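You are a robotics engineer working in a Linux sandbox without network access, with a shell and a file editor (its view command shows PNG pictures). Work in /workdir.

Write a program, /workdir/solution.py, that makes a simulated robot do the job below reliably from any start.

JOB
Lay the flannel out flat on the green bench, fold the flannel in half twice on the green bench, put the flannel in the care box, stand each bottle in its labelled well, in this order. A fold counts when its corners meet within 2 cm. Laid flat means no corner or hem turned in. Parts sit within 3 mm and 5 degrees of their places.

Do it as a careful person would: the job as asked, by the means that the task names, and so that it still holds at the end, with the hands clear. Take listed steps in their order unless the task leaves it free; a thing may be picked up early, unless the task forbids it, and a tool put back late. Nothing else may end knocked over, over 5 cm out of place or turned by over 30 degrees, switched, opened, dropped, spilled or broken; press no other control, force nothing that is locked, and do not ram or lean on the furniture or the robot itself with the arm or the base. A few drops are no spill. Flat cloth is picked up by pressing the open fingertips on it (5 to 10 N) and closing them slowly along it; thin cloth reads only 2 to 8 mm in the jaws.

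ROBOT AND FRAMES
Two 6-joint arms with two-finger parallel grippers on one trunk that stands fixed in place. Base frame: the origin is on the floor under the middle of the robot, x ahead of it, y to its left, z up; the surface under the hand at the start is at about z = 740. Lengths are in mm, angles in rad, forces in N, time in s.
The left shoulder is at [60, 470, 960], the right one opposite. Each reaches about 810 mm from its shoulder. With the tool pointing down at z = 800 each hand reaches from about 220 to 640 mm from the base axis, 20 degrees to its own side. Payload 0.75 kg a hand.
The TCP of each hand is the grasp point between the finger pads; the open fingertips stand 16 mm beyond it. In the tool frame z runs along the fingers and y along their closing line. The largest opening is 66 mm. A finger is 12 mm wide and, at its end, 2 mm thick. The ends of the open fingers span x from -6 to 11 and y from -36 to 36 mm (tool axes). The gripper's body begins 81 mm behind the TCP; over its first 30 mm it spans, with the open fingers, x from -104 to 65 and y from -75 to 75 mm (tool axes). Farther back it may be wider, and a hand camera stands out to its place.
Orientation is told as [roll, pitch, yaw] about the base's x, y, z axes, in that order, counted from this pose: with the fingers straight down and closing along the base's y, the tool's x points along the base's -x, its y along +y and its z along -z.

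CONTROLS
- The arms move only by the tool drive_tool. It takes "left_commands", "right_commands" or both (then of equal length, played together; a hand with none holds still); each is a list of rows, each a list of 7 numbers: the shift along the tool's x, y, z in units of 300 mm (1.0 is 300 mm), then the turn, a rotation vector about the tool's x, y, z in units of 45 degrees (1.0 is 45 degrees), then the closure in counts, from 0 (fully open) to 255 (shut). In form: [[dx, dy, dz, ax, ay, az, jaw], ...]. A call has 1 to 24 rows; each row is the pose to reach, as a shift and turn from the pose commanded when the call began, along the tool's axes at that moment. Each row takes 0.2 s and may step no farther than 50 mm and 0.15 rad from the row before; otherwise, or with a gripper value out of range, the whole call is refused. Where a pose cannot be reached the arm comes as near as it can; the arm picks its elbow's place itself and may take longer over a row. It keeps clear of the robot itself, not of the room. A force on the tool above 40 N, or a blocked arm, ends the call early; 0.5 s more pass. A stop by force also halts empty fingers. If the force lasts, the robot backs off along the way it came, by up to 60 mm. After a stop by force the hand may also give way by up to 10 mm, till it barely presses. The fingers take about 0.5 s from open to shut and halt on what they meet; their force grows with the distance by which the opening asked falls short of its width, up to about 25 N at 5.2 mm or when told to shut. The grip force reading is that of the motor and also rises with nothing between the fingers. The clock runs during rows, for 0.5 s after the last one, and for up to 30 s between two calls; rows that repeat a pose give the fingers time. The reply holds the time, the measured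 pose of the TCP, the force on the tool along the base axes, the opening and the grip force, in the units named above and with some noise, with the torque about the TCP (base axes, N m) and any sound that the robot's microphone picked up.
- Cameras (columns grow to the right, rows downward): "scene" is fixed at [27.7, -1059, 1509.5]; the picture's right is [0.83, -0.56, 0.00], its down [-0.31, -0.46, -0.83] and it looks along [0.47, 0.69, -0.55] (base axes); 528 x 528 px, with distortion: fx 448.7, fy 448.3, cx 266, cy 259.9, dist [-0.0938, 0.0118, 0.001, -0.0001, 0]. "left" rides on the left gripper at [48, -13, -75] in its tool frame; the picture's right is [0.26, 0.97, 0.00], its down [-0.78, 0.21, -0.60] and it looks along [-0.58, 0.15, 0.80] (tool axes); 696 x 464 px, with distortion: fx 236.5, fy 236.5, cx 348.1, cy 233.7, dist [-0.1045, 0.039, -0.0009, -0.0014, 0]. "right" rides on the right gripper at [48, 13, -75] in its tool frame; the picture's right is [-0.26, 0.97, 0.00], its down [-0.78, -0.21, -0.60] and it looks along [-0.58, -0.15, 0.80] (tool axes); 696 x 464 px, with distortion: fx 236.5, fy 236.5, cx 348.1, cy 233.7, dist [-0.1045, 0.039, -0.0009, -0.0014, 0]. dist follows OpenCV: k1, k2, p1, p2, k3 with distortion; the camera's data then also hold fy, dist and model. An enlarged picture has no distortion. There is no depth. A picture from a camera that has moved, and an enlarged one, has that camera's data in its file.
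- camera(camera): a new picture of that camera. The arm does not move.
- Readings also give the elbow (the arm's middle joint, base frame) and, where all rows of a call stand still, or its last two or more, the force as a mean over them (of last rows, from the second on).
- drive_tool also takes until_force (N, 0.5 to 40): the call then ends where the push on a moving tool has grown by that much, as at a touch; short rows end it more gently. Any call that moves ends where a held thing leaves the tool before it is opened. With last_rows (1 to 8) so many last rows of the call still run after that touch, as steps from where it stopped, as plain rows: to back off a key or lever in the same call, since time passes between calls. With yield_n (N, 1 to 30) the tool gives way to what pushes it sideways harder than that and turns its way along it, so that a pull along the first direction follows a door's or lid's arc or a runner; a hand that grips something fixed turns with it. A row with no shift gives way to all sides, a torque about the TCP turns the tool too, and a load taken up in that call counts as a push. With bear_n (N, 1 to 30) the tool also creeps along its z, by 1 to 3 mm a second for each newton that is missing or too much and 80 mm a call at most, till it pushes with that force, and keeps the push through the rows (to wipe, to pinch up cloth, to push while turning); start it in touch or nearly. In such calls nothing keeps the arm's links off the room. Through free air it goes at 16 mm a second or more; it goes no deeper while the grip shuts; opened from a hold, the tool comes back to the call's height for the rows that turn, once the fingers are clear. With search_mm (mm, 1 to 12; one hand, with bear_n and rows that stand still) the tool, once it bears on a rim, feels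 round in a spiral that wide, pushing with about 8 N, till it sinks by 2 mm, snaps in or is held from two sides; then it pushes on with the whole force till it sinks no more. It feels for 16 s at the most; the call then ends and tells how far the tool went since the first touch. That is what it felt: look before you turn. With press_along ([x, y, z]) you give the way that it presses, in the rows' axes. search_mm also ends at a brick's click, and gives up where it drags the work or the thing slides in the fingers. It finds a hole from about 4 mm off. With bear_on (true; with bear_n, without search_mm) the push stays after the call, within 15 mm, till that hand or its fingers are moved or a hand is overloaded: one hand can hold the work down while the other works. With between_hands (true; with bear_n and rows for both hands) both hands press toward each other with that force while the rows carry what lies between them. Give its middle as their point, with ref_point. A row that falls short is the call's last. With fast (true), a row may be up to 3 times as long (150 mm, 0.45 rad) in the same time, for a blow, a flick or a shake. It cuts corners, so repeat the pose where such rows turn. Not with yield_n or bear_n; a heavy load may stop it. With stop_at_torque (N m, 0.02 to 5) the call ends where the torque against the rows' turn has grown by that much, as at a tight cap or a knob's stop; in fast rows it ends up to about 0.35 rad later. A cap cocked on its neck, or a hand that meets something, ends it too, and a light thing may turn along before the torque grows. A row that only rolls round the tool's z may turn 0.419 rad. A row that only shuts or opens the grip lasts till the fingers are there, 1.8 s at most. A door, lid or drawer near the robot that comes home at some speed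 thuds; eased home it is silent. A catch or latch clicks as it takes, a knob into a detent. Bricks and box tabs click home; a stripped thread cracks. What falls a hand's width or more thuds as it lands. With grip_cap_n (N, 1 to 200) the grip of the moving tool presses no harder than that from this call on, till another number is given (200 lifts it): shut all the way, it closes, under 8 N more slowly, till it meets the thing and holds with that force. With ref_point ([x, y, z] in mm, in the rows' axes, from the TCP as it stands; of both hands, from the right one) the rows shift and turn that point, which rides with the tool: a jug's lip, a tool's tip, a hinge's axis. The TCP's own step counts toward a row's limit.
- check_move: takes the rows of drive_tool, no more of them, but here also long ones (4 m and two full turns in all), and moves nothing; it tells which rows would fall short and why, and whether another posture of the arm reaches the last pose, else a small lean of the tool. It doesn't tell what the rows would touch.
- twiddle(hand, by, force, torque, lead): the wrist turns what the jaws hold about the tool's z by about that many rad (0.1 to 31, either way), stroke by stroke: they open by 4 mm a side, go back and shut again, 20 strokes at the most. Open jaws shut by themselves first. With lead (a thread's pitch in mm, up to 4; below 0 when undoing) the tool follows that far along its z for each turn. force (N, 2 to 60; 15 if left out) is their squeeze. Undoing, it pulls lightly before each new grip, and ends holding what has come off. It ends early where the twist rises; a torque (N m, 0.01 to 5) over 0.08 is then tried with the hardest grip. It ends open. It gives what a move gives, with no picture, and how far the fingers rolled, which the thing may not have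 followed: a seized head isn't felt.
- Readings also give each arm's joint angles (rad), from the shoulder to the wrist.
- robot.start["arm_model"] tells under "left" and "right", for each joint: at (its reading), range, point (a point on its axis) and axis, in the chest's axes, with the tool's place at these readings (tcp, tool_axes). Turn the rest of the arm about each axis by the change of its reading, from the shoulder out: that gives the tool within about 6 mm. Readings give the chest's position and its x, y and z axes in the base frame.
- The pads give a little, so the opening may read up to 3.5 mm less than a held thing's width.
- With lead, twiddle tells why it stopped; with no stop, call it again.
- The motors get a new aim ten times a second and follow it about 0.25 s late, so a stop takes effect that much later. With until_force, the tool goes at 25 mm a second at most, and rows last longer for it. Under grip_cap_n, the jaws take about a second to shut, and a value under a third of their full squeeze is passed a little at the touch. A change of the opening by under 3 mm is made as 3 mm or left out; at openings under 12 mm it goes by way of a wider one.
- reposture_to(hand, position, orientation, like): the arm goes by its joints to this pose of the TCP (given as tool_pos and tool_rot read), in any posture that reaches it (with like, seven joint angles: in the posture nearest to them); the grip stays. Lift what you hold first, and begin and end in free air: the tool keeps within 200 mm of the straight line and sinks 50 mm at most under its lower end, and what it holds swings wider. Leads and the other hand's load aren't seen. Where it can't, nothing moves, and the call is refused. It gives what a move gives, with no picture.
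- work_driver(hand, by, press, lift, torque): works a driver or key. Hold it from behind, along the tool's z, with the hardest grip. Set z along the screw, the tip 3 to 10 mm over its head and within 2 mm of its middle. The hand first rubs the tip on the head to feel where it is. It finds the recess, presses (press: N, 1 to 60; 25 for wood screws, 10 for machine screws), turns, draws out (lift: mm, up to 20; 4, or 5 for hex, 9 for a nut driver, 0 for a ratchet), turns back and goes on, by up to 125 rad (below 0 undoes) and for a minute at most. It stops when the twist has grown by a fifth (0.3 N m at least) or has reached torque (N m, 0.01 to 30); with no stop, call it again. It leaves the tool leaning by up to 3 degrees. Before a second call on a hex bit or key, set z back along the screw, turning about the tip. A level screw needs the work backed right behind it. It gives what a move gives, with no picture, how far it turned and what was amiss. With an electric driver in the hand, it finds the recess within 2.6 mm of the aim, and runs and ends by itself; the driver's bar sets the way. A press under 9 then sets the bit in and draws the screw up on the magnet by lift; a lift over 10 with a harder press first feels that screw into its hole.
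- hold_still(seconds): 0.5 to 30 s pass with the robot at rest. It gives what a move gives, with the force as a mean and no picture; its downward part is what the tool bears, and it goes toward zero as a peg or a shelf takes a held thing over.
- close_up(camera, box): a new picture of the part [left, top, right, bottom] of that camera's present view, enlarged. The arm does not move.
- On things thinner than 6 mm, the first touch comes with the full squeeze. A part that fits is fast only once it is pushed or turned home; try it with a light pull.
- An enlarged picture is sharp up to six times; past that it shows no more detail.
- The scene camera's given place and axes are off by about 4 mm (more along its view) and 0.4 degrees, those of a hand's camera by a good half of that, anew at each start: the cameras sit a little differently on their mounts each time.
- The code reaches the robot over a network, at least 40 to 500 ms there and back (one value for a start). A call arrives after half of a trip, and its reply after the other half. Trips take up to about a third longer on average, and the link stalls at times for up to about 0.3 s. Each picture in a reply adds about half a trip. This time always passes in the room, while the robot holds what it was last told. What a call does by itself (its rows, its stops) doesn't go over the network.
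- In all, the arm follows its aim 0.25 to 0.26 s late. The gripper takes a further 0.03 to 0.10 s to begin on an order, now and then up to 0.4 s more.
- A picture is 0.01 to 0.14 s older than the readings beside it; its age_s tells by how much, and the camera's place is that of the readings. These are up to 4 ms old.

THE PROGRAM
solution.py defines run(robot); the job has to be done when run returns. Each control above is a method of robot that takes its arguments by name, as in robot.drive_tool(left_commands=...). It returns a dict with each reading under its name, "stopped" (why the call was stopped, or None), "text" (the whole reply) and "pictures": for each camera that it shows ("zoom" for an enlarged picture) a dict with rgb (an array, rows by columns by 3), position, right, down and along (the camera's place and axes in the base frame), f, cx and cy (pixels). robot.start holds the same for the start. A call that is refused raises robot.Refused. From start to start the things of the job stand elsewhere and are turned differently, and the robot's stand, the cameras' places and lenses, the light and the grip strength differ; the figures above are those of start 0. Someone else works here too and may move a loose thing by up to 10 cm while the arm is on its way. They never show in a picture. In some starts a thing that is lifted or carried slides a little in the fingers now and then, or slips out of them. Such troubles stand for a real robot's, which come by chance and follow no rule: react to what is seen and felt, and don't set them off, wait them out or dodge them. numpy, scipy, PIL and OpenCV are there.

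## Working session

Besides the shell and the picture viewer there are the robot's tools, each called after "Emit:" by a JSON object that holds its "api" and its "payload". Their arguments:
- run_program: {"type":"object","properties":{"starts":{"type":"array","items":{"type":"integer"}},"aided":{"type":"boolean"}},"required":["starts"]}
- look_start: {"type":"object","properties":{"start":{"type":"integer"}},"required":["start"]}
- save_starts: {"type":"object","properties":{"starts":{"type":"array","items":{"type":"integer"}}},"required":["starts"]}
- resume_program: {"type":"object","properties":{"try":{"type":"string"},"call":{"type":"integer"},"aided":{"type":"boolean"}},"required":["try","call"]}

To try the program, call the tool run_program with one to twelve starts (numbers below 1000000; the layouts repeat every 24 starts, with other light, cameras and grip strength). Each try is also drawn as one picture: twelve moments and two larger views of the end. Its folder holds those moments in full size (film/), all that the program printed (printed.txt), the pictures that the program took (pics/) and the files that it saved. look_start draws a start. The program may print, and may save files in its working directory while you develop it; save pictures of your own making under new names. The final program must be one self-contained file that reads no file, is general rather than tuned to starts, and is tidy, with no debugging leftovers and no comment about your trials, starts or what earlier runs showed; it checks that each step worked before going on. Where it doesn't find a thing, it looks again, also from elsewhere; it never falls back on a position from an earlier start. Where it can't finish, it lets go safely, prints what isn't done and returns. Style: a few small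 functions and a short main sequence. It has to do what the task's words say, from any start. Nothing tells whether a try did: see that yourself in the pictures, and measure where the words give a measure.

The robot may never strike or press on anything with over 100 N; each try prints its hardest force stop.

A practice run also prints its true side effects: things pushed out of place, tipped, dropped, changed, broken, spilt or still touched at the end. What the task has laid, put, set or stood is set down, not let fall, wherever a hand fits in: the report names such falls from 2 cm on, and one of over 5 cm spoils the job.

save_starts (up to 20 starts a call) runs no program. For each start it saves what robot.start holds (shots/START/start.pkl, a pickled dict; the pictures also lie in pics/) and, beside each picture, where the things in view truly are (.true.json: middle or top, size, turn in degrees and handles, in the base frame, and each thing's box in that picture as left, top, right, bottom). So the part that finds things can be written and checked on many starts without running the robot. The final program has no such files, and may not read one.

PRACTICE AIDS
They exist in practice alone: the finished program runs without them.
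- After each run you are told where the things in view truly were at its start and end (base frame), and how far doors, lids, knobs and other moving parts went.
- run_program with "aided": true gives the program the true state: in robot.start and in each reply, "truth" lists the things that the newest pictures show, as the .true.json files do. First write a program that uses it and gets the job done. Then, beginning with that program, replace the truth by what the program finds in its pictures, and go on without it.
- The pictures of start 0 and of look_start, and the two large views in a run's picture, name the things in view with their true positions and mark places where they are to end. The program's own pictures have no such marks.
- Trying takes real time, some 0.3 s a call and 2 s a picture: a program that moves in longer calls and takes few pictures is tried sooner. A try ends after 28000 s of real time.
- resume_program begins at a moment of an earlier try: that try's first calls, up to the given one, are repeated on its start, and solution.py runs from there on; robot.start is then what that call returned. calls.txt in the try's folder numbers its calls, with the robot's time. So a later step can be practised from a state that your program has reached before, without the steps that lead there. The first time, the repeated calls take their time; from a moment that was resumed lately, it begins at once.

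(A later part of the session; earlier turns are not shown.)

```bash
cd /workdir; ls; ls runs | tail -30; wc -l src/*.py solution.py; cat src/main.py
```

```text
__pycache__
b.sh
dev
f.sh
l.sh
pics
r.sh
runs
s.sh
shots
solution.py
src
start0
x.sh
110_start97
110_start98
110_start99
111_start0
111_start1
111_start10
111_start13
111_start18
111_start4
111_start7
111_start9
112_start0
112_start10
112_start18
112_start4
112_start7
113_start78
114_start78
115_start108
115_start109
115_start110
115_start111
115_start112
115_start113
115_start114
115_start115
115_start116
115_start117
115_start118
115_start119
   326 src/bottles.py
   509 src/cloth.py
   559 src/core.py
   137 src/dbg.py
   287 src/fold.py
    29 src/main.py
  1710 solution.py
  3557 total


# ---------------------------------------------------------------- the job

def get_bearings(rig):
    """Finds the bench, the box and the arms' errors, with the hands elsewhere at each new look."""
    for choice in range(3):
        try:
            park(rig, choice=choice)
            find_bench(rig)
            for hand in HANDS:
                calibrate(rig, hand)
            return
        except MISHAPS as trouble:
            reason = trouble
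    raise Trouble(reason)


def run(robot):
    rig = Rig(robot)
    try:
        get_bearings(rig)
    except Trouble as trouble:
        return print("Nothing is done:", trouble)
    for step in (put_away, place_bottles, park):
        try:
            step(rig)
        except MISHAPS as trouble:
            print("Not done:", trouble)
```

```bash
cd /workdir; cat src/fold.py
```

```text
# ---------------------------------------------------------------- folding the flannel and putting it away

def edgewise(lean, nod=0.3, yaw=0.0):
    """Tool axes with one finger above the other: the fingers lean by lean toward the left and by nod ahead."""
    return turn(UP * yaw) @ turn(AHEAD * lean) @ facing(0, nod)


def upward(axes):
    """The way from the lower fingertip to the upper one."""
    return axes[:, 1] * np.sign(axes[2, 1])


def by_lower(point, height, axes, gap):
    """The pose that has the lower fingertip at this height above a point."""
    return at_height(point, height) + gap / 2 * upward(axes), axes


def clamp(rig, hand, least, share=0.3):
    """Shuts the fingers on layers at least this thick, the hand sinking by a share of their travel."""
    gap, way = rig.gap[hand], upward(rig.pose(hand)[1])
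    rig.drive({hand: [(-share * (gap - g) * way, STILL, g) for g in [*np.linspace(gap, 0, 12), 0.0, 0.0]]}, may_stop=True)
    if rig.opening(hand) < least:
        raise Trouble("the fingers have missed a layer of the flannel")


def lengths(sheet):
    """The cloth's size from near to far and from right to left."""
    return sides(sheet.corners()).reshape(2, 2).mean(0)


def side_grip(sheet, close, hand):
    """The pose for pinching this hand's side hem halfway between its ends, placed by a close look."""
    corners, hem = close.corners(), slice(2, 4) if hand == "left" else slice(2)
    inward = SIDE[hand] * level(corners[:2].mean(0) - corners[2:].mean(0))
    ahead = SIDE[hand] * np.cross(UP, inward)
    shift = (sheet.ends() - sheet.corners())[hem].mean(0) @ ahead + 2.5 - 1.5 * SIDE[hand]
    return corners[hem].mean(0) + shift * ahead + 14 * inward, facing(bearing(inward), 0.5)


def first_fold(rig, sheet):
    """Lifts the flannel by the middles of its side hems and lays it down doubled; the hands keep hold of the fold."""
    rough = {hand: side_grip(sheet, sheet, hand) for hand in HANDS}
    rig.move({hand: [(at_height(point, 130) + SIDE[hand] * 50 * LEFT, axes)] for hand, (point, axes) in rough.items()})
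    poses = {hand: side_grip(sheet, Sheet(rig, [rig.look(hand)], sheet), hand) for hand in HANDS}
    if max(norm(poses[hand][0] - rough[hand][0]) for hand in HANDS) > 16:
        raise Trouble("the flannel is no longer where it was")
    if not pinch(rig, poses, 44):
        raise Trouble("the fingers do not get hold of the side hems")
    across = poses["left"][0] - poses["right"][0]
    middle, half, hang = (rig.tip("left") + rig.tip("right")) / 2, norm(across) / 2 + 1.5, lengths(sheet)[0] / 2 - 19
    end = vec(max(325, near_edge(rig) + 35), max(lane(rig), 30), 0)

    def station(point, height, lean=0.0, way=LEFT):
        return {hand: leaned(hand, at_height(point + SIDE[hand] * half * way, height),
                             turn(-lean * LEFT) @ facing(bearing(-SIDE[hand] * way), 0.5)) for hand in HANDS}

    carry(rig, [station(middle, 40, 0, level(across)), station(middle, hang + 50, 0, level(across)),
                station(end + 215 * AHEAD, hang + 45, 0.3)], 22)
    rig.settle(station(end + 215 * AHEAD, hang + 20, 0.3), 2, 0.1)
    rig.play([station(end + x * AHEAD, hang + z, 0.3) for x, z in ((145, 6), (60, -45), (45, -60), (45, -60))], fast=True)
    carry(rig, [station(end, 22)], 18)


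def take_end(rig):
    """The right hand holds the fold up, while the left one slides from it along the strip's end and takes both layers."""
    end = at_height(rig.tip("left"), 0)
    release(rig, ["right"], 36)
    rise(rig, ["right"], 90)

    def pinching(x, y, height):
        return end + vec(x, y, height), facing(-math.pi / 2, 0.7)

    def astride(x, y, height):
        return leaned("right", end + vec(x, y, height), facing(math.pi / 2, 0.7))

    def at_hem(x, y, height, swing=0.8, lean=-1.1):
        return end + vec(x, y, height), turn(swing * LEFT) @ edgewise(lean, 0.4)

    rig.gap["right"] = 50
    rig.move({"left": [pinching(8, -4, 55)]}, 12)
    rig.move({"right": [astride(6, -100, 110)]})
    rig.move({"right": [astride(6, -50, 44)], "left": [pinching(8, -4, 55)]}, 15)
    rig.settle({"right": astride(6, -50, 44), "left": pinching(8, -4, 55)}, 3, 0.05)
    clamp(rig, "right", 1.0, 0.0)
    release(rig, ["left"], 36)
    rig.move({"left": [pinching(8, 56, 105)]}, 20)
    rig.gap["left"] = OPEN
    rig.move({"left": [at_hem(20, 100, 75)]})
    rig.move({"right": [astride(20, -50, 70)], "left": [at_hem(20, 60, 55)]}, 12)
    rig.settle({"right": astride(20, -50, 70), "left": at_hem(20, 50, 55)}, 3, 0.05)
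    rig.move({"left": [at_hem(20, -18, 55)]}, 12)
    rig.move({"left": [at_hem(45, -22, 44, 0.6), at_hem(ALONG, -23, 43, 0.35)]}, 10, may_stop=True)
    clamp(rig, "left", 1.0)
    rig.move({"left": [at_hem(ALONG - 2, -15, 32, 0, -0.95)], "right": [astride(-4, -50, 34)]}, 10)
    release(rig, ["right"], 36)
    rig.move({"right": [astride(-4, -90, 100)]})


def second_fold(rig, width):
    """Draws the strip out straight and turns the end that the left hand holds over onto the other end."""
    start = vec(rig.tip("left")[0] + 8, 335, TOP)
    rig.move({"right": [watching("right", start - 200 * LEFT)]})
    rig.move({"left": [(start + 32 * UP, edgewise(-0.9))]}, 20, ease=5)
    corners = Sheet(rig, views_of(rig, start - 170 * LEFT, ["right"])).corners()
    way, start = level(corners[:2].mean(0) - corners[2:].mean(0)), rig.tip("left")
    travel = 2 * (corners[:2].mean(0) - start) @ way - width - 6

    def pose(along, height, lean):
        return leaned("left", at_height(start + along * way, height), edgewise(lean, yaw=bearing(way) + math.pi / 2))

    rig.move({"left": [pose(14, 58, -0.4), pose(47, 72, 0.15), pose(89, 68, 0.45), pose(124, 66, 0.5),
                       pose(travel - 70, 66, 0.5), pose(travel - 5, 45, 0.5)]}, 14, ease=3)
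    rig.settle({"left": pose(travel, 24, 0.5)}, 2, 0.1)
    release(rig, ["left"], 26)
    rig.move({"left": [pose(travel + 35, 45, 0.45), pose(travel + 35, 120, 0.4)]}, 12)


def from_overhead(rig, hand, point, boxed=False):
    """The folded flannel at about this place, as this hand's camera shows it between the open fingers."""
    rise(rig, HANDS)
    rig.gap[hand] = OPEN
    rig.move({hand: [(at_height(point - vec(40, SIDE[hand] * 43, 0), 300), facing(0))],
              OTHER[hand]: [parked(rig, OTHER[hand])]})
    return Sheet(rig, [rig.look_close(hand, grid(point, 140, 280).reshape(-1, 3))], height=9 if boxed else 5, boxed=boxed)


def unevenness(stack, size):
    """About how far apart the corners lie, going by the stack's excess size, the corners it lacks and hems inside it."""
    corners = stack.corners()
    points = grid(stack.middle, 100, 1, 10)
    shade = np.log(cv2.GaussianBlur(stack.views[-1].from_above(points)[..., :2].sum(-1), (0, 0), 1) + 20)
    depth = np.min([(points - a) @ np.cross(UP, unit(b - a)) for a, b in zip(corners, np.roll(corners, -1, 0))], 0)
    hems = (np.hypot(*np.gradient(shade))[depth > 24] > 0.045).sum()
    return max(3.1 * (lengths(stack) - size / 2).max(), 1.15 * stack.missing(corners).max(), hems / 9)


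def spread(view, corner, outward):
    """How far apart the layers' corners lie: those that stand out, and the top one, which the shadows of its hems show."""
    points = grid(corner - 15 * outward, 50, 0.5, 4)
    rgb = view.from_above(points)
    cloth = largest_part(opened(is_orange(cv2.GaussianBlur(rgb, (0, 0), 0.8), view.gain), 1))
    shade = np.log(cv2.GaussianBlur(rgb[..., :2].sum(-1), (0, 0), 1) + 20)
    grooves = cv2.GaussianBlur(cv2.morphologyEx(shade, cv2.MORPH_BLACKHAT, disc(4)), (0, 0), 1) > 0.028
    _, parts, sizes, _ = cv2.connectedComponentsWithStats(grooves.astype(np.uint8))
    top = points[largest_part(opened(cloth & ~(grooves & (sizes[:, 2:4].max(1) > 24)[parts]), 11))]
    pointed = cloth & (cv2.filter2D(1.0 * cloth, -1, disc(7) / disc(7).sum()) < 0.43) & (norm(points - corner) < 32)
    if len(top) == 0 or not pointed.any():
        raise Trouble("the open corner of the folded flannel is not to be seen")
    tips = np.vstack([points[pointed], top[(top @ outward).argmax()] + 4 * outward])
    return norm(tips[:, None] - tips).max()


def tolerance(rig):
    """How far apart the corners may seem to lie for the stack to go to the box; the margin shrinks as time runs out."""
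    return np.interp(rig.reading["clock"], [0, 0.8 * PATIENCE, PATIENCE], [MEET - 3, MEET, MEET + 6])


def check_folds(stack, size, limit):
    if unevenness(stack, size) > limit:
        raise Trouble("the flannel is not folded evenly")


def check_corners(rig, hand, stack, back, limit):
    """Looks at the stack's four corners from so far outside them; they must lie within this limit of each other."""
    corners = stack.corners()
    outward, rig.gap[hand] = level(corners[3] - corners[1]), OPEN
    rig.move({hand: [(at_height(corners[3] + back * outward, height), facing(bearing(-outward), 0.1)) for height in (180, 85)]})
    if spread(rig.look_close(hand, grid(corners[3] - 15 * outward, 50, 100).reshape(-1, 3)), corners[3], outward) > limit:
        raise Trouble("the corners of the folded flannel do not meet")


def fold(rig, sheet):
    """Folds the flat flannel in half twice and returns the shape of the stack."""
    first_fold(rig, sheet)
    take_end(rig)
    second_fold(rig, lengths(sheet)[1])
    stack = from_overhead(rig, "left", rig.tip("left") + 85 * LEFT)
    check_folds(stack, lengths(sheet), tolerance(rig))
    return stack


def press(rig, hand, point, axes):
    """Stands the open fingertips on the stack."""
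    stand(rig, {hand: (point, axes)}, OPEN, 19)
    rig.bear({hand: [(STILL, STILL, OPEN)] * 10}, 4)


def turn_round(rig, stack):
    """Turns the stack on the bench, so that its last fold faces the box."""
    corners = stack.corners()
    yaw = bearing(stack.middle - SHOULDER["left"]) + math.pi / 2
    angle = math.pi + bearing(corners[1] + corners[2] - corners[0] - corners[3])
    press(rig, "left", corners.mean(0), facing(yaw))
    tip = rig.tip("left")
    for shares in np.arange(1, 33).reshape(2, 16) / 32:
        rig.play([{"left": (tip + 40 * share * AHEAD, facing(yaw - angle * share))} for share in shares],
                 may_stop=True, bear_n=4, press_along=[0, 0, 1])
    rise(rig, ["left"])


def press_corner(rig, stack):
    """Presses the stack's open corner down, where the upper layers tend to curl."""
    corners = stack.corners()
    outward = level(corners[3] - corners[1])
    stand(rig, {"left": (corners[3] - 18 * outward, facing(bearing(-outward)))}, 0.0, 26)
    rig.bear({"left": [(STILL, STILL, 0.0)] * 16}, 6)
    rise(rig, ["left"])


def take_fold(rig, stack):
    """The left hand puckers the stack's fold into an arch, and the right one reaches under it and takes all layers."""
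    corners = stack.corners()
    edge, inward = corners[:2].mean(0), np.cross(UP, level(corners[1] - corners[0]))
    yaw = bearing(inward) - math.pi / 2
    axes, rig.gap["right"] = edgewise(0.95, 0, yaw), 50
    rig.move({"right": [by_lower(edge - 60 * inward, 120, axes, 50), by_lower(edge - 25 * inward, 25, axes, 50)]})
    rig.settle({"right": by_lower(edge - 20 * inward, 8, axes, 50)})
    press(rig, "left", edge + 32 * inward, facing(bearing(-inward), 0.6))
    rig.bear({"left": [(STILL, STILL, gap) for gap in (62, 58, 54, 50, 46, 46, 46)]}, 5)
    rig.bear({"right": [(STILL, STILL, 50)] * 10}, 2)
    rig.bear({"right": [(along * inward, STILL, 50) for along in np.linspace(2, 42, 20)]}, 2)
    clamp(rig, "right", 2.5)
    rig.gap["left"] = OPEN
    rig.move({"left": [(at_height(edge + 120 * inward, 120), rig.pose("left")[1]), watching("left", on_box(rig.box, STILL))]})
    rig.move({"right": [(at_height(rig.tip("right") - 30 * inward, 32), edgewise(0.78, 0, yaw))]}, 22, ease=3)


def put_in_box(rig):
    """Draws the stack that the right hand holds over the box's wall and lays it down inside."""
    def pose(y, height, lean):
        return leaned("right", on_box(rig.box, vec(0, y, height)), edgewise(lean, 0, rig.box[2]))

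    rig.move({"right": [pose(200, 45, 0.75), pose(150, 64, 0.85)]}, 22, ease=5)
    rig.move({"right": [pose(70, 62, 0.95), pose(10, 55, 0.9), pose(-36, 46, 0.82), pose(-58, 24, 0.72)]}, 14, ease=5)
    release(rig, ["right"], 28)
    rig.move({"right": [pose(-92, 62, 0.72), pose(-100, 130, 0.4)]}, 12)


def take_out(rig):
    """Draws the flannel out of the box onto the bench, if it is in there."""
    try:
        stack = from_overhead(rig, "right", on_box(rig.box, STILL), boxed=True)
    except Trouble:
        return
    inner = stack.inside[off_box(rig.box, stack.inside) < -50]
    if len(inner) > 500 and pinch(rig, {"right": reaching("right", inner.mean(0))}, 44):
        rise(rig, ["right"], 260)
        trail(rig, "right")
    rise(rig, ["right"])


def stow(rig, point, size):
    """Puts the stack that lies about here in the box, if its corners meet, and checks how it lies there."""
    stack = from_overhead(rig, "left", point)
    press_corner(rig, stack)
    check_corners(rig, "left", stack, 55, tolerance(rig))
    find_box(rig)
    take_fold(rig, from_overhead(rig, "left", stack.middle))
    put_in_box(rig)
    find_box(rig)
    stack, limit = from_overhead(rig, "right", on_box(rig.box, STILL), boxed=True), min(tolerance(rig) + 1, MEET)
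    if off_box(rig.box, stack.outline).max() > 3:
        raise Trouble("the flannel hangs over the box's wall")
    check_folds(stack, size + 4, limit)  # it lies a little looser in the box
    check_corners(rig, "right", stack, 25, limit)


def put_away(rig):
    """Lays the flannel flat, folds it and puts it in the box; after a mishap, it begins again."""
    for attempt in range(ATTEMPTS):
        try:
            if attempt:
                find_box(rig)
                take_out(rig)
            clear_lane(rig)
            sheet = flatten(rig)
            stack = fold(rig, sheet)
            turn_round(rig, stack)
            return stow(rig, stack.middle + 40 * AHEAD, lengths(sheet))
        except MISHAPS as trouble:
            reason = trouble
            put_down(rig)
        if rig.reading["clock"] > PATIENCE:
            break
    raise Trouble(f"the flannel does not lie neatly folded in the box ({reason})")
```

```bash
cd /workdir; cat src/bottles.py; for s in 109 110 114 116; do echo == $s; cat runs/115_start$s/printed.txt; wc -l runs/115_start$s/calls.txt; done; tail -40 runs/115_start110/calls.txt
```

```text
# ---------------------------------------------------------------- seeing the bottles and the box

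def greenness(rgb):
    return np.clip((rgb[..., 1] - np.maximum(rgb[..., 0], rgb[..., 2])) / (rgb[..., 1] + 15) / 0.15, 0, 1)


def likeness(view, name, feet, way=UP, sunk=False):
    """How much the picture looks like this bottle (0 to 1) with its foot at each of a grid of places."""
    radius, height, redness = BOTTLES[name]
    sight = view.position - feet
    near = radius * unit(sight - (sight @ way)[..., None] * way)
    body, label, cap = (view.from_above(feet + offset) for offset in (
        0.9 * near + (height - 24) * way if sunk else near + 12 * way, near + 48 * way, 0.6 * near + (height - 5) * way))
    tests = ((np.abs(np.log((body[..., 0] + 1) / (body[..., 1] + 1) / redness)) < 0.23) & (body[..., 1] > 2.1 * body[..., 2]),
             (label.min(-1) > 0.62 * label.max(-1)) & (label[..., 0] > np.maximum(0.88 * label[..., 1], 70)),
             (cap.max(-1) > 1) & (cap.max(-1) < 75) & ~is_green(cap))
    return np.prod([cv2.blur(test.astype(np.float32), (4, 4)) for test in tests], 0)


def fit_bottle(view, name, guess, whole=True):
    """The place near a guess at which the outline of the bottle, or of its lower part, stands out best from the green."""
    radius, height, _ = BOTTLES[name]
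    yaw = bearing(view.position - guess)
    rim = [(toward(yaw + a), radius - 1, 0.5) for a in np.linspace(-1.2, 1.2, 13)]
    rim += [(toward(yaw + side * 1.45), radius, z) for side in (-1, 1) for z in np.linspace(4, height - 30 if whole else 22, 9)]
    rim += [(-toward(yaw + a), 11, height) for a in np.linspace(-1, 1, 7) if whole]
    outer, inner = (np.array([(r + step) * way + z * UP for way, r, z in rim]) for step in (1.5, -1.5))
    for half, step in ((16, 2), (3, 0.25)):
        places = grid(guess, half, step).reshape(-1, 1, 3)
        contrast = (greenness(view.from_above(places + outer)) - greenness(view.from_above(places + inner))).mean(1)
        guess = places[contrast > contrast.max() - 0.02, 0].mean(0)
    return guess, contrast.max()


def lookouts(rig):
    """Places all over the bench, each with the hand that can look at it."""
    offsets = (100, -300), (100, -30), (-100, -400), (100, 250), (-150, 0), (200, -450)
    return [(at_height(rig.bench + offset, 0), ["right" if rig.bench[1] + offset[1] < 100 else "left"]) for offset in offsets]


def find_bottles(rig, names):
    """Where these bottles stand on the bench; one that is seen nowhere is left out."""
    places = grid(rig.bench, BENCH_HALF - 10, 3)
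    scores = dict.fromkeys(names, 0.0)
    for look, lookout in enumerate(lookouts(rig)):
        for view in views_of(rig, *lookout):
            scores = {name: scores[name] + likeness(view, name, places) * (off_box(rig.box, places) > 5) for name in names}
        if look and all(score.max() > 0.9 for score in scores.values()):
            break
    return {name: places[np.unravel_index(score.argmax(), score.shape)]
            for name, score in scores.items() if score.max() > 0.5}


def find_fallen(rig, name, near):
    """The middle of this bottle and the way from its foot to its cap, if two cameras show it lying; else None."""
    radius, height, _ = BOTTLES[name]
    ways = turn(np.outer(np.arange(0, math.tau, 0.13), UP)) @ AHEAD
    for look, (point, hands) in enumerate([(at_height(near, 0), ["right"]), *lookouts(rig)]):
        places, views = grid(point, 240, 2.5, radius), views_of(rig, point, hands)
        park(rig, choice=look % 2)
        scores = np.min([[likeness(view, name, places - height / 2 * way, way) for way in ways]
                         for view in (views[0], rig.look_at(point, 330))], 0)
        if scores.max() > 0.4:
            numbers, rows, columns = np.nonzero(scores > 0.8 * scores.max())
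            return places[rows, columns].mean(0), unit(ways[numbers].mean(0))
    return None


def find_box(rig):
    """Looks where the box stands now."""
    views = views_of(rig, on_box(rig.box, STILL), ["right"])
    for guess in (rig.box, rough_box(views[0], rig.bench)):
        box, rest = fit_borders(views, lambda view, box: (view, [part[-64:] for part in borders(rig.bench, box, view.position)]),
                                guess, vec(40, 40, 0.2), (20, 12, 6, 4, 3))
        if rest < 1.2:
            rig.box = box
            return views
    raise Trouble("the care box is not to be seen")


def find_well(view, box, name):
    """The middle of the mouth of the well that fits this bottle, and how clearly it shows (0 to 1)."""
    radius = BOTTLES[name][0] + 0.8
    points = on_box(box, grid(vec(0, WELLS), (108, 36), 0.5, STRIP - TOP))
    red = view.from_above(points)[..., 0]
    light = np.clip(red / (np.percentile(red, 75) + 1) - 0.5, 0, 0.5) * 2
    off = norm(grid(STILL, 24, 0.5)[..., :2]) - radius
    ring = np.sign(off) * (np.abs(off) < 2.5)
    fit = cv2.filter2D(light, -1, ring / np.where(ring > 0, (ring > 0).sum(), (ring < 0).sum()))[40:-40, 40:-40]
    return points[40:-40, 40:-40][fit > fit.max() - 0.01].mean(0), fit.max()


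def seated(rig):
    """The places of the bottles that stand in the wells."""
    views = [*find_box(rig), rig.look_at(on_box(rig.box, vec(0, WELLS, 50)), 130)]
    places = on_box(rig.box, grid(vec(0, WELLS), (90, 6), 1.5, 4 - TOP))
    scores = {name: sum(likeness(view, name, places, sunk=True) for view in views) for name in BOTTLES}
    return {name: places[np.unravel_index(score.argmax(), score.shape)] for name, score in scores.items()
            if score.max() > 0.5 and find_well(views[0], rig.box, name)[1] < 0.42}


# ---------------------------------------------------------------- handling the bottles

def awkwardness(tip, axes, others):
    """How poorly the right hand reaches this pose and keeps clear of other bottles."""
    middles, radii = balls("right", tip, axes)
    cover = np.vstack([tip + FINGER_BALLS[:, :3] @ axes.T, middles[2:]]), np.r_[FINGER_BALLS[:, 3], radii[2:]]
    room = min([room_between(cover, (other + np.outer([20, 50, 84], UP), 18)) for other in others], default=99)
    return 4 * max(10 - room, 0) + 20 * overreach("right", tip, axes)


def around(point, others, tilts):
    """The best axes for the right hand to hold a standing bottle at this point."""
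    options = [(100 * tilt + 15 * abs(spin), facing(bearing(point - SHOULDER["right"]) + spin, tilt))
               for spin in (0, 0.3, -0.3, 0.6, -0.6, 0.9, -0.9) for tilt in tilts]
    return min(options, key=lambda option: option[0] + awkwardness(point + TIP * option[1][:, 2], option[1], others))[1]


def shut_on(rig, name):
    rig.drive({"right": [(STILL, STILL, gap) for gap in (54, 46, 40, 34, 28, 20, 0, 0)]}, may_stop=True)
    if abs(rig.opening("right") - 2 * BOTTLES[name][0] + 1.5) > 4:
        raise Trouble(f"the fingers have missed the {name} bottle")


def pick(rig, name, foot, others):
    """Grips a bottle below its shoulder and notes where its foot is from the fingertips, in the tool's axes."""
    height = BOTTLES[name][1]
    axes = around(at_height(foot, height - 36), others, np.arange(0, 1.2, 0.04))
    rig.gap["right"] = OPEN
    for back in (110, 70):
        rig.move({"right": [(at_height(foot, height - 36) + back * (UP - 1.2 * axes[:, 2] * [1, 1, 0]), axes)]})
        foot, contrast = fit_bottle(rig.look("right"), name, foot)
        if contrast < 0.45:
            raise Trouble(f"the {name} bottle is no longer where it was")
    tip = at_height(foot, height - 36) + TIP * axes[:, 2]
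    rig.settle({"right": (tip + 62 * UP - 10 * axes[:, 2], axes)}, 2.5)
    rig.move({"right": [(tip - 10 * axes[:, 2], axes)]}, 25)
    rig.settle({"right": (tip, axes)})
    shut_on(rig, name)
    seen, contrast = fit_bottle(rig.look("right"), name, foot, whole=False)
    tip, rig.gripped = rig.pose("right")
    rig.held = ((seen if contrast > 0.5 and norm(seen - foot) < 5 else foot) - tip) @ rig.gripped


def held_foot(rig):
    tip, axes = rig.pose("right")
    return tip + axes @ rig.held


def upright(rig, point, others):
    """The right hand's axes for standing the held bottle at this point."""
    axes = rig.gripped
    best = around(at_height(point, 60), others, [tilt_of(axes)])
    return turn(UP * (bearing(np.cross(best[:, 1], UP)) - bearing(np.cross(axes[:, 1], UP)))) @ axes


def with_foot(rig, point, height, axes):
    """The pose that has the held bottle's foot at this height above a point."""
    return at_height(point, height) - axes @ rig.held, axes


def bring(rig, point, height, axes, others):
    """Carries the held bottle to above this point, over whatever is in the way."""
    start, now = held_foot(rig), rig.pose("right")[1]
    track = np.linspace(start, point, 20)
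    over = max(height, 48 if off_box(rig.box, track).min() < 35 else 18)
    if any(norm((track - other)[:, :2]).min() < 75 for other in others):
        over, start = 145, start - 20 * level(start - SHOULDER["right"])
        rig.settle({"right": with_foot(rig, start, over, now)}, 6, 0.1)
    rig.move({"right": [with_foot(rig, start, over, now), with_foot(rig, point, over, axes)]}, 35, ease=3)
    rig.settle({"right": with_foot(rig, point, height, axes)}, 2.5)
    if rig.opening("right") < 20:
        raise Trouble("the bottle has slipped from the fingers")


def lower(rig, point, floor, axes):
    """Lets the held bottle down on a point by small steps till it bears on something; returns how far it is above the floor."""
    height = held_foot(rig)[2] - TOP
    for _ in range(30):
        rig.move({"right": [with_foot(rig, point if height > STRIP - 6 else held_foot(rig), height - 2.5, axes)]})
        before, height = height, held_foot(rig)[2] - TOP
        if height < floor + 0.5 or before - height < 1.2 and rig.reading["right_ft_force"][2] > 10:
            break
    return height - floor


def leave(rig):
    """Opens the right hand and lifts it off a standing bottle."""
    width = rig.opening("right")
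    rig.drive({"right": [(STILL, STILL, min(width + more, OPEN)) for more in (5, 12, 22)]}, may_stop=True)
    tip, axes = rig.pose("right")
    rig.move({"right": [(tip + 70 * UP - 10 * axes[:, 2], axes), leaned("right", tip + 120 * UP - 30 * axes[:, 2], axes)]}, 30)


def free_spot(rig, others):
    """A place beyond the box, away from the flannel's lane, that the right hand reaches well."""
    spots = grid(vec(rig.box[0] + 235, -480), (60, 130), 10).reshape(-1, 3)
    cost = norm(spots - at_height(SHOULDER["right"], 0)) + 0.3 * np.abs(spots[:, 1] + 450)
    cost += 1000 * (np.abs(spots[:, :2] - rig.bench) > BENCH_HALF - 35).any(1)
    return spots[(cost + sum(20 * np.maximum(85 - norm(spots - other), 0) for other in others)).argmin()]


def set_aside(rig, others):
    """Stands the held bottle on a free part of the bench."""
    spot = free_spot(rig, others)
    axes = upright(rig, spot, others)
    bring(rig, spot, 10, axes, others)
    lower(rig, spot, 0, axes)
    leave(rig)


def stand_in_well(rig, name, well, others):
    """Looks at the held bottle's well from close by and lets the bottle down into it."""
    axes = upright(rig, well, others)
    beside = 54 * level(axes[:, 1]) - 110 * math.sin(tilt_of(axes)) * level(axes[:, 2])
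    for off in (0, 1.5, -1.5):
        bring(rig, well + beside, 48, axes, others)
        well, clearness = find_well(rig.look("right"), rig.box, name)
        if clearness < 0.38:
            raise Trouble(f"the well for the {name} bottle is not to be seen")
        aim = well + off * np.cross(UP, level(axes[:, 1]))
        rig.move({"right": [with_foot(rig, aim, 46, axes)]})
        rig.settle({"right": with_foot(rig, aim, 36, axes)}, 1.0)
        if lower(rig, aim, 4, axes) < 11:
            return leave(rig)
    raise Trouble(f"the {name} bottle does not go into its well")


def take_fallen(rig, name, middle, way, others):
    """Grips a lying bottle across its middle and lifts it; returns whether the fingers lean well toward its foot."""
    options = []
    for yaw in bearing(middle - SHOULDER["right"]) + np.linspace(-1.7, 1.7, 35):
        for tilt in (0.0, 0.25, 0.5, 0.7, 0.85, 1.0):
            along, axes = toward(yaw) @ way, facing(yaw, tilt)
            leaning = along < 0 and tilt > 0.6
            options.append((awkwardness(at_height(middle, 5), axes, others) + 400 * (1 - abs(along)) + 20 * tilt - 60 * leaning,
                            leaning, axes))
    _, leaning, axes = min(options, key=lambda option: option[0])
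    stand(rig, {"right": (middle + 8 * axes[:, 2], axes)}, OPEN, 3)
    shut_on(rig, name)
    tip, axes = rig.pose("right")
    way = unit(way - axes[:, 1] * (axes[:, 1] @ way))
    rig.held = (at_height(tip - 8 * axes[:, 2], BOTTLES[name][0]) - BOTTLES[name][1] / 2 * way - tip) @ axes
    rig.gripped = turn(np.cross(way, UP) * math.pi / 2) @ axes
    rig.move({"right": [(tip + 135 * UP, axes)]}, 25)
    return leaning


def set_beside_box(rig, standing):
    """Brings the lifted bottle to where the hand can lean sideways, and stands it there or lays it down across the arm."""
    spot, (tip, axes) = vec(max(350, near_edge(rig) + 70), rig.box[1] + 200, TOP), rig.pose("right")
    side = math.copysign(1, np.cross(tip - SHOULDER["right"], -axes[:, 0])[2])
    yaw = bearing(spot - SHOULDER["right"]) + side * (1.7 if standing else 1.5)
    rig.move({"right": [(at_height(spot, 150), facing(yaw))]}, 25)
    if standing:
        axes = facing(yaw, -tilt_of(rig.gripped))
        rig.move({"right": [with_foot(rig, spot, height, axes) for height in (80, 20)]}, 25)
        rig.settle({"right": with_foot(rig, spot, 12, axes)}, 2.5)
        lower(rig, spot, 0, axes)
    else:
        axes = facing(yaw, tilt_of(axes))
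        rig.move({"right": [leaned("right", at_height(spot, height), axes) for height in (100, 25)]}, 25)
        rig.settle({"right": leaned("right", at_height(spot, 4 + 11 * math.sin(tilt_of(axes))), axes)})
    leave(rig)


def stand_up(rig, name, others):
    """Stands this bottle on the bench again, if it has fallen over; returns whether it was seen lying."""
    for count in range(2):
        if not (fallen := find_fallen(rig, name, rig.tip("right"))):
            return count > 0
        try:
            leaning = take_fallen(rig, name, *fallen, others)
            set_beside_box(rig, leaning)
        except Trouble:
            leave(rig)
            break
        if leaning:
            break
    return True


def move_bottle(rig, feet, names, others, into_well):
    """Takes the nearest of the named bottles and stands it aside or, if it is near enough, in its well."""
    name = min(names, key=lambda name: norm(feet[name] - SHOULDER["right"]))
    others, rig.held = [*others, *(foot for other, foot in feet.items() if other != name)], None
    try:
        if into_well and norm((feet[name] - SHOULDER["right"])[:2]) < 622:
            well = find_well(views_of(rig, on_box(rig.box, vec(-60, WELLS, 0)), ["right"])[0], rig.box, name)[0]
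            pick(rig, name, feet[name], others)
            stand_in_well(rig, name, well, others)
        else:
            pick(rig, name, feet[name], others)
            set_aside(rig, others)
    except Trouble:
        if rig.gap["right"] == 0 and rig.opening("right") > 20 and rig.held is not None:
            set_aside(rig, others)
        else:
            leave(rig)
            stand_up(rig, name, others)


def clear_lane(rig):
    """Stands the bottles aside that are where the flannel and the hands have to go."""
    for _ in range(6):
        feet = find_bottles(rig, BOTTLES)
        names = [name for name, foot in feet.items() if foot[1] > lane(rig) - 310 or foot[0] < rig.box[0] + 145]
        if not names:
            return
        move_bottle(rig, feet, names, [], False)


def place_bottles(rig):
    """Stands each bottle in its well."""
    for _ in range(9):
        wells = seated(rig)
        if len(wells) == len(BOTTLES):
            return
        names = [name for name in BOTTLES if name not in wells]
        if feet := find_bottles(rig, names):
            move_bottle(rig, feet, feet, wells.values(), True)
        elif not any(stand_up(rig, name, wells.values()) for name in names):
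            break
    raise Trouble("not every bottle is seen standing in its well")
== 109
Not done: the flannel does not lie neatly folded in the box (the flannel is not folded evenly)
2042 runs/115_start109/calls.txt
== 110
Not done: not every bottle is seen standing in its well
1510 runs/115_start110/calls.txt
== 114
Not done: the flannel does not lie neatly folded in the box (the flannel is not folded evenly)
1890 runs/115_start114/calls.txt
== 116
Not done: the flannel does not lie neatly folded in the box (the corners of the folded flannel do not meet)
2192 runs/115_start116/calls.txt
1471 2234.5 s drive_tool
1472 2234.6 s camera
1473 2235.8 s drive_tool
1474 2237.6 s drive_tool
1475 2239.6 s drive_tool
1476 2239.7 s camera
1477 2239.9 s close_up
1478 2241.3 s drive_tool
1479 2241.4 s close_up
1480 2244.4 s drive_tool
1481 2244.5 s camera
1482 2244.6 s close_up
1483 2247.1 s drive_tool
1484 2247.2 s close_up
1485 2251.6 s drive_tool
1486 2251.7 s camera
1487 2251.9 s close_up
1488 2254.2 s drive_tool
1489 2254.3 s close_up
1490 2257.0 s drive_tool
1491 2257.0 s camera
1492 2257.2 s close_up
1493 2259.5 s drive_tool
1494 2259.6 s close_up
1495 2264.2 s drive_tool
1496 2264.3 s camera
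1497 2264.5 s close_up
1498 2266.9 s drive_tool
1499 2267.0 s close_up
1500 2271.2 s drive_tool
1501 2271.2 s camera
1502 2271.4 s close_up
1503 2274.9 s drive_tool
1504 2275.0 s close_up
1505 2278.5 s drive_tool
1506 2278.6 s camera
1507 2278.7 s close_up
1508 2280.6 s drive_tool
1509 2280.7 s close_up
1510 2283.4 s drive_tool
```

View /workdir/runs/115_start110/film.png

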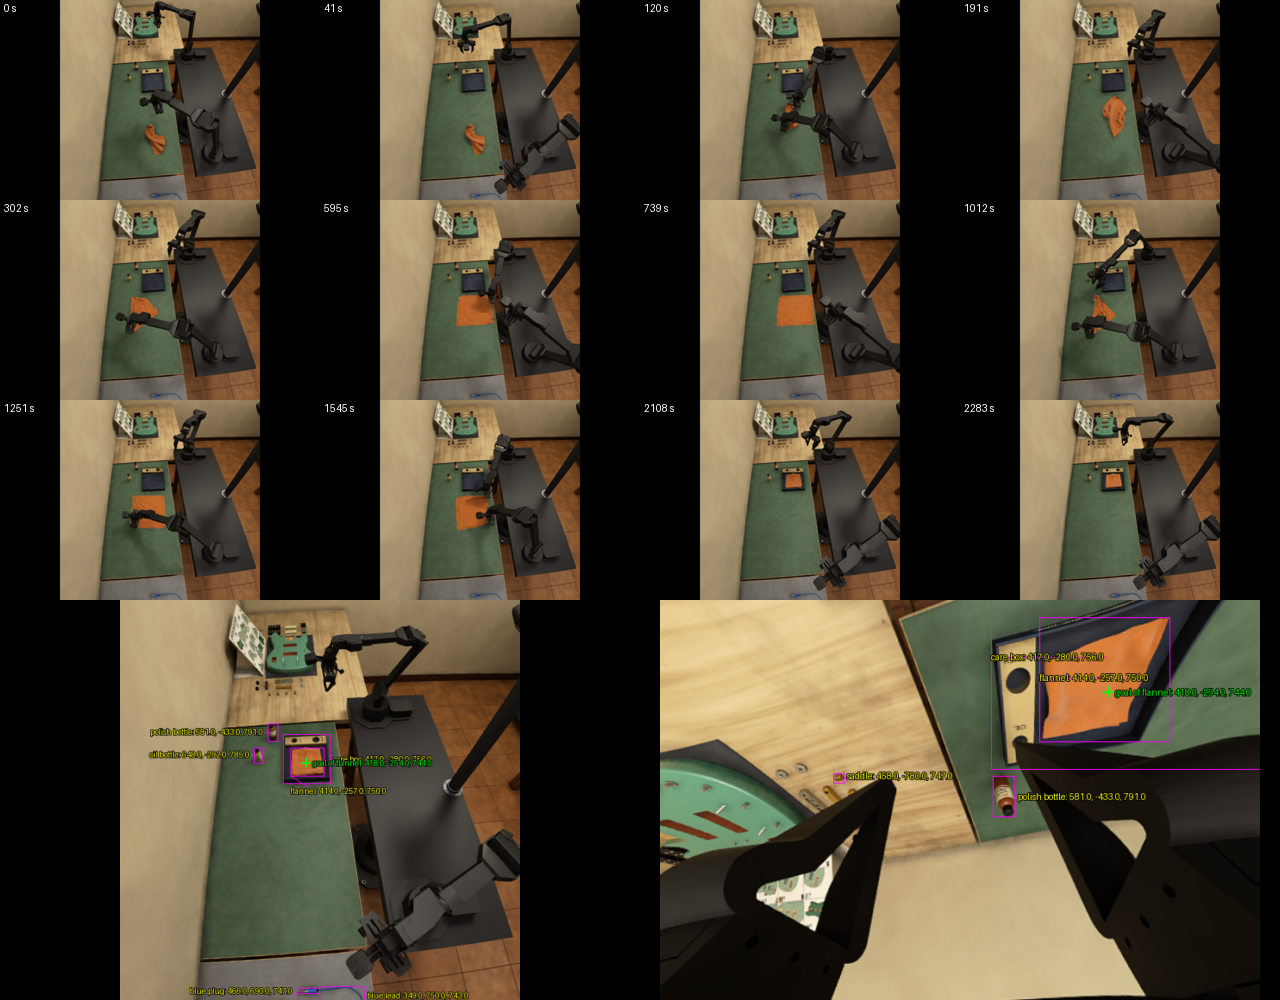

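Emit:
{"api": "save_starts", "payload": {"starts": [110,109,114,116]}}

```text
shots/110: start.pkl, pics/000_scene.true.json, pics/000_right.true.json, pics/000_left.true.json
shots/109: start.pkl, pics/000_scene.true.json, pics/000_right.true.json, pics/000_left.true.json
shots/114: start.pkl, pics/000_scene.true.json, pics/000_right.true.json, pics/000_left.true.json
shots/116: start.pkl, pics/000_scene.true.json, pics/000_right.true.json, pics/000_left.true.json
```

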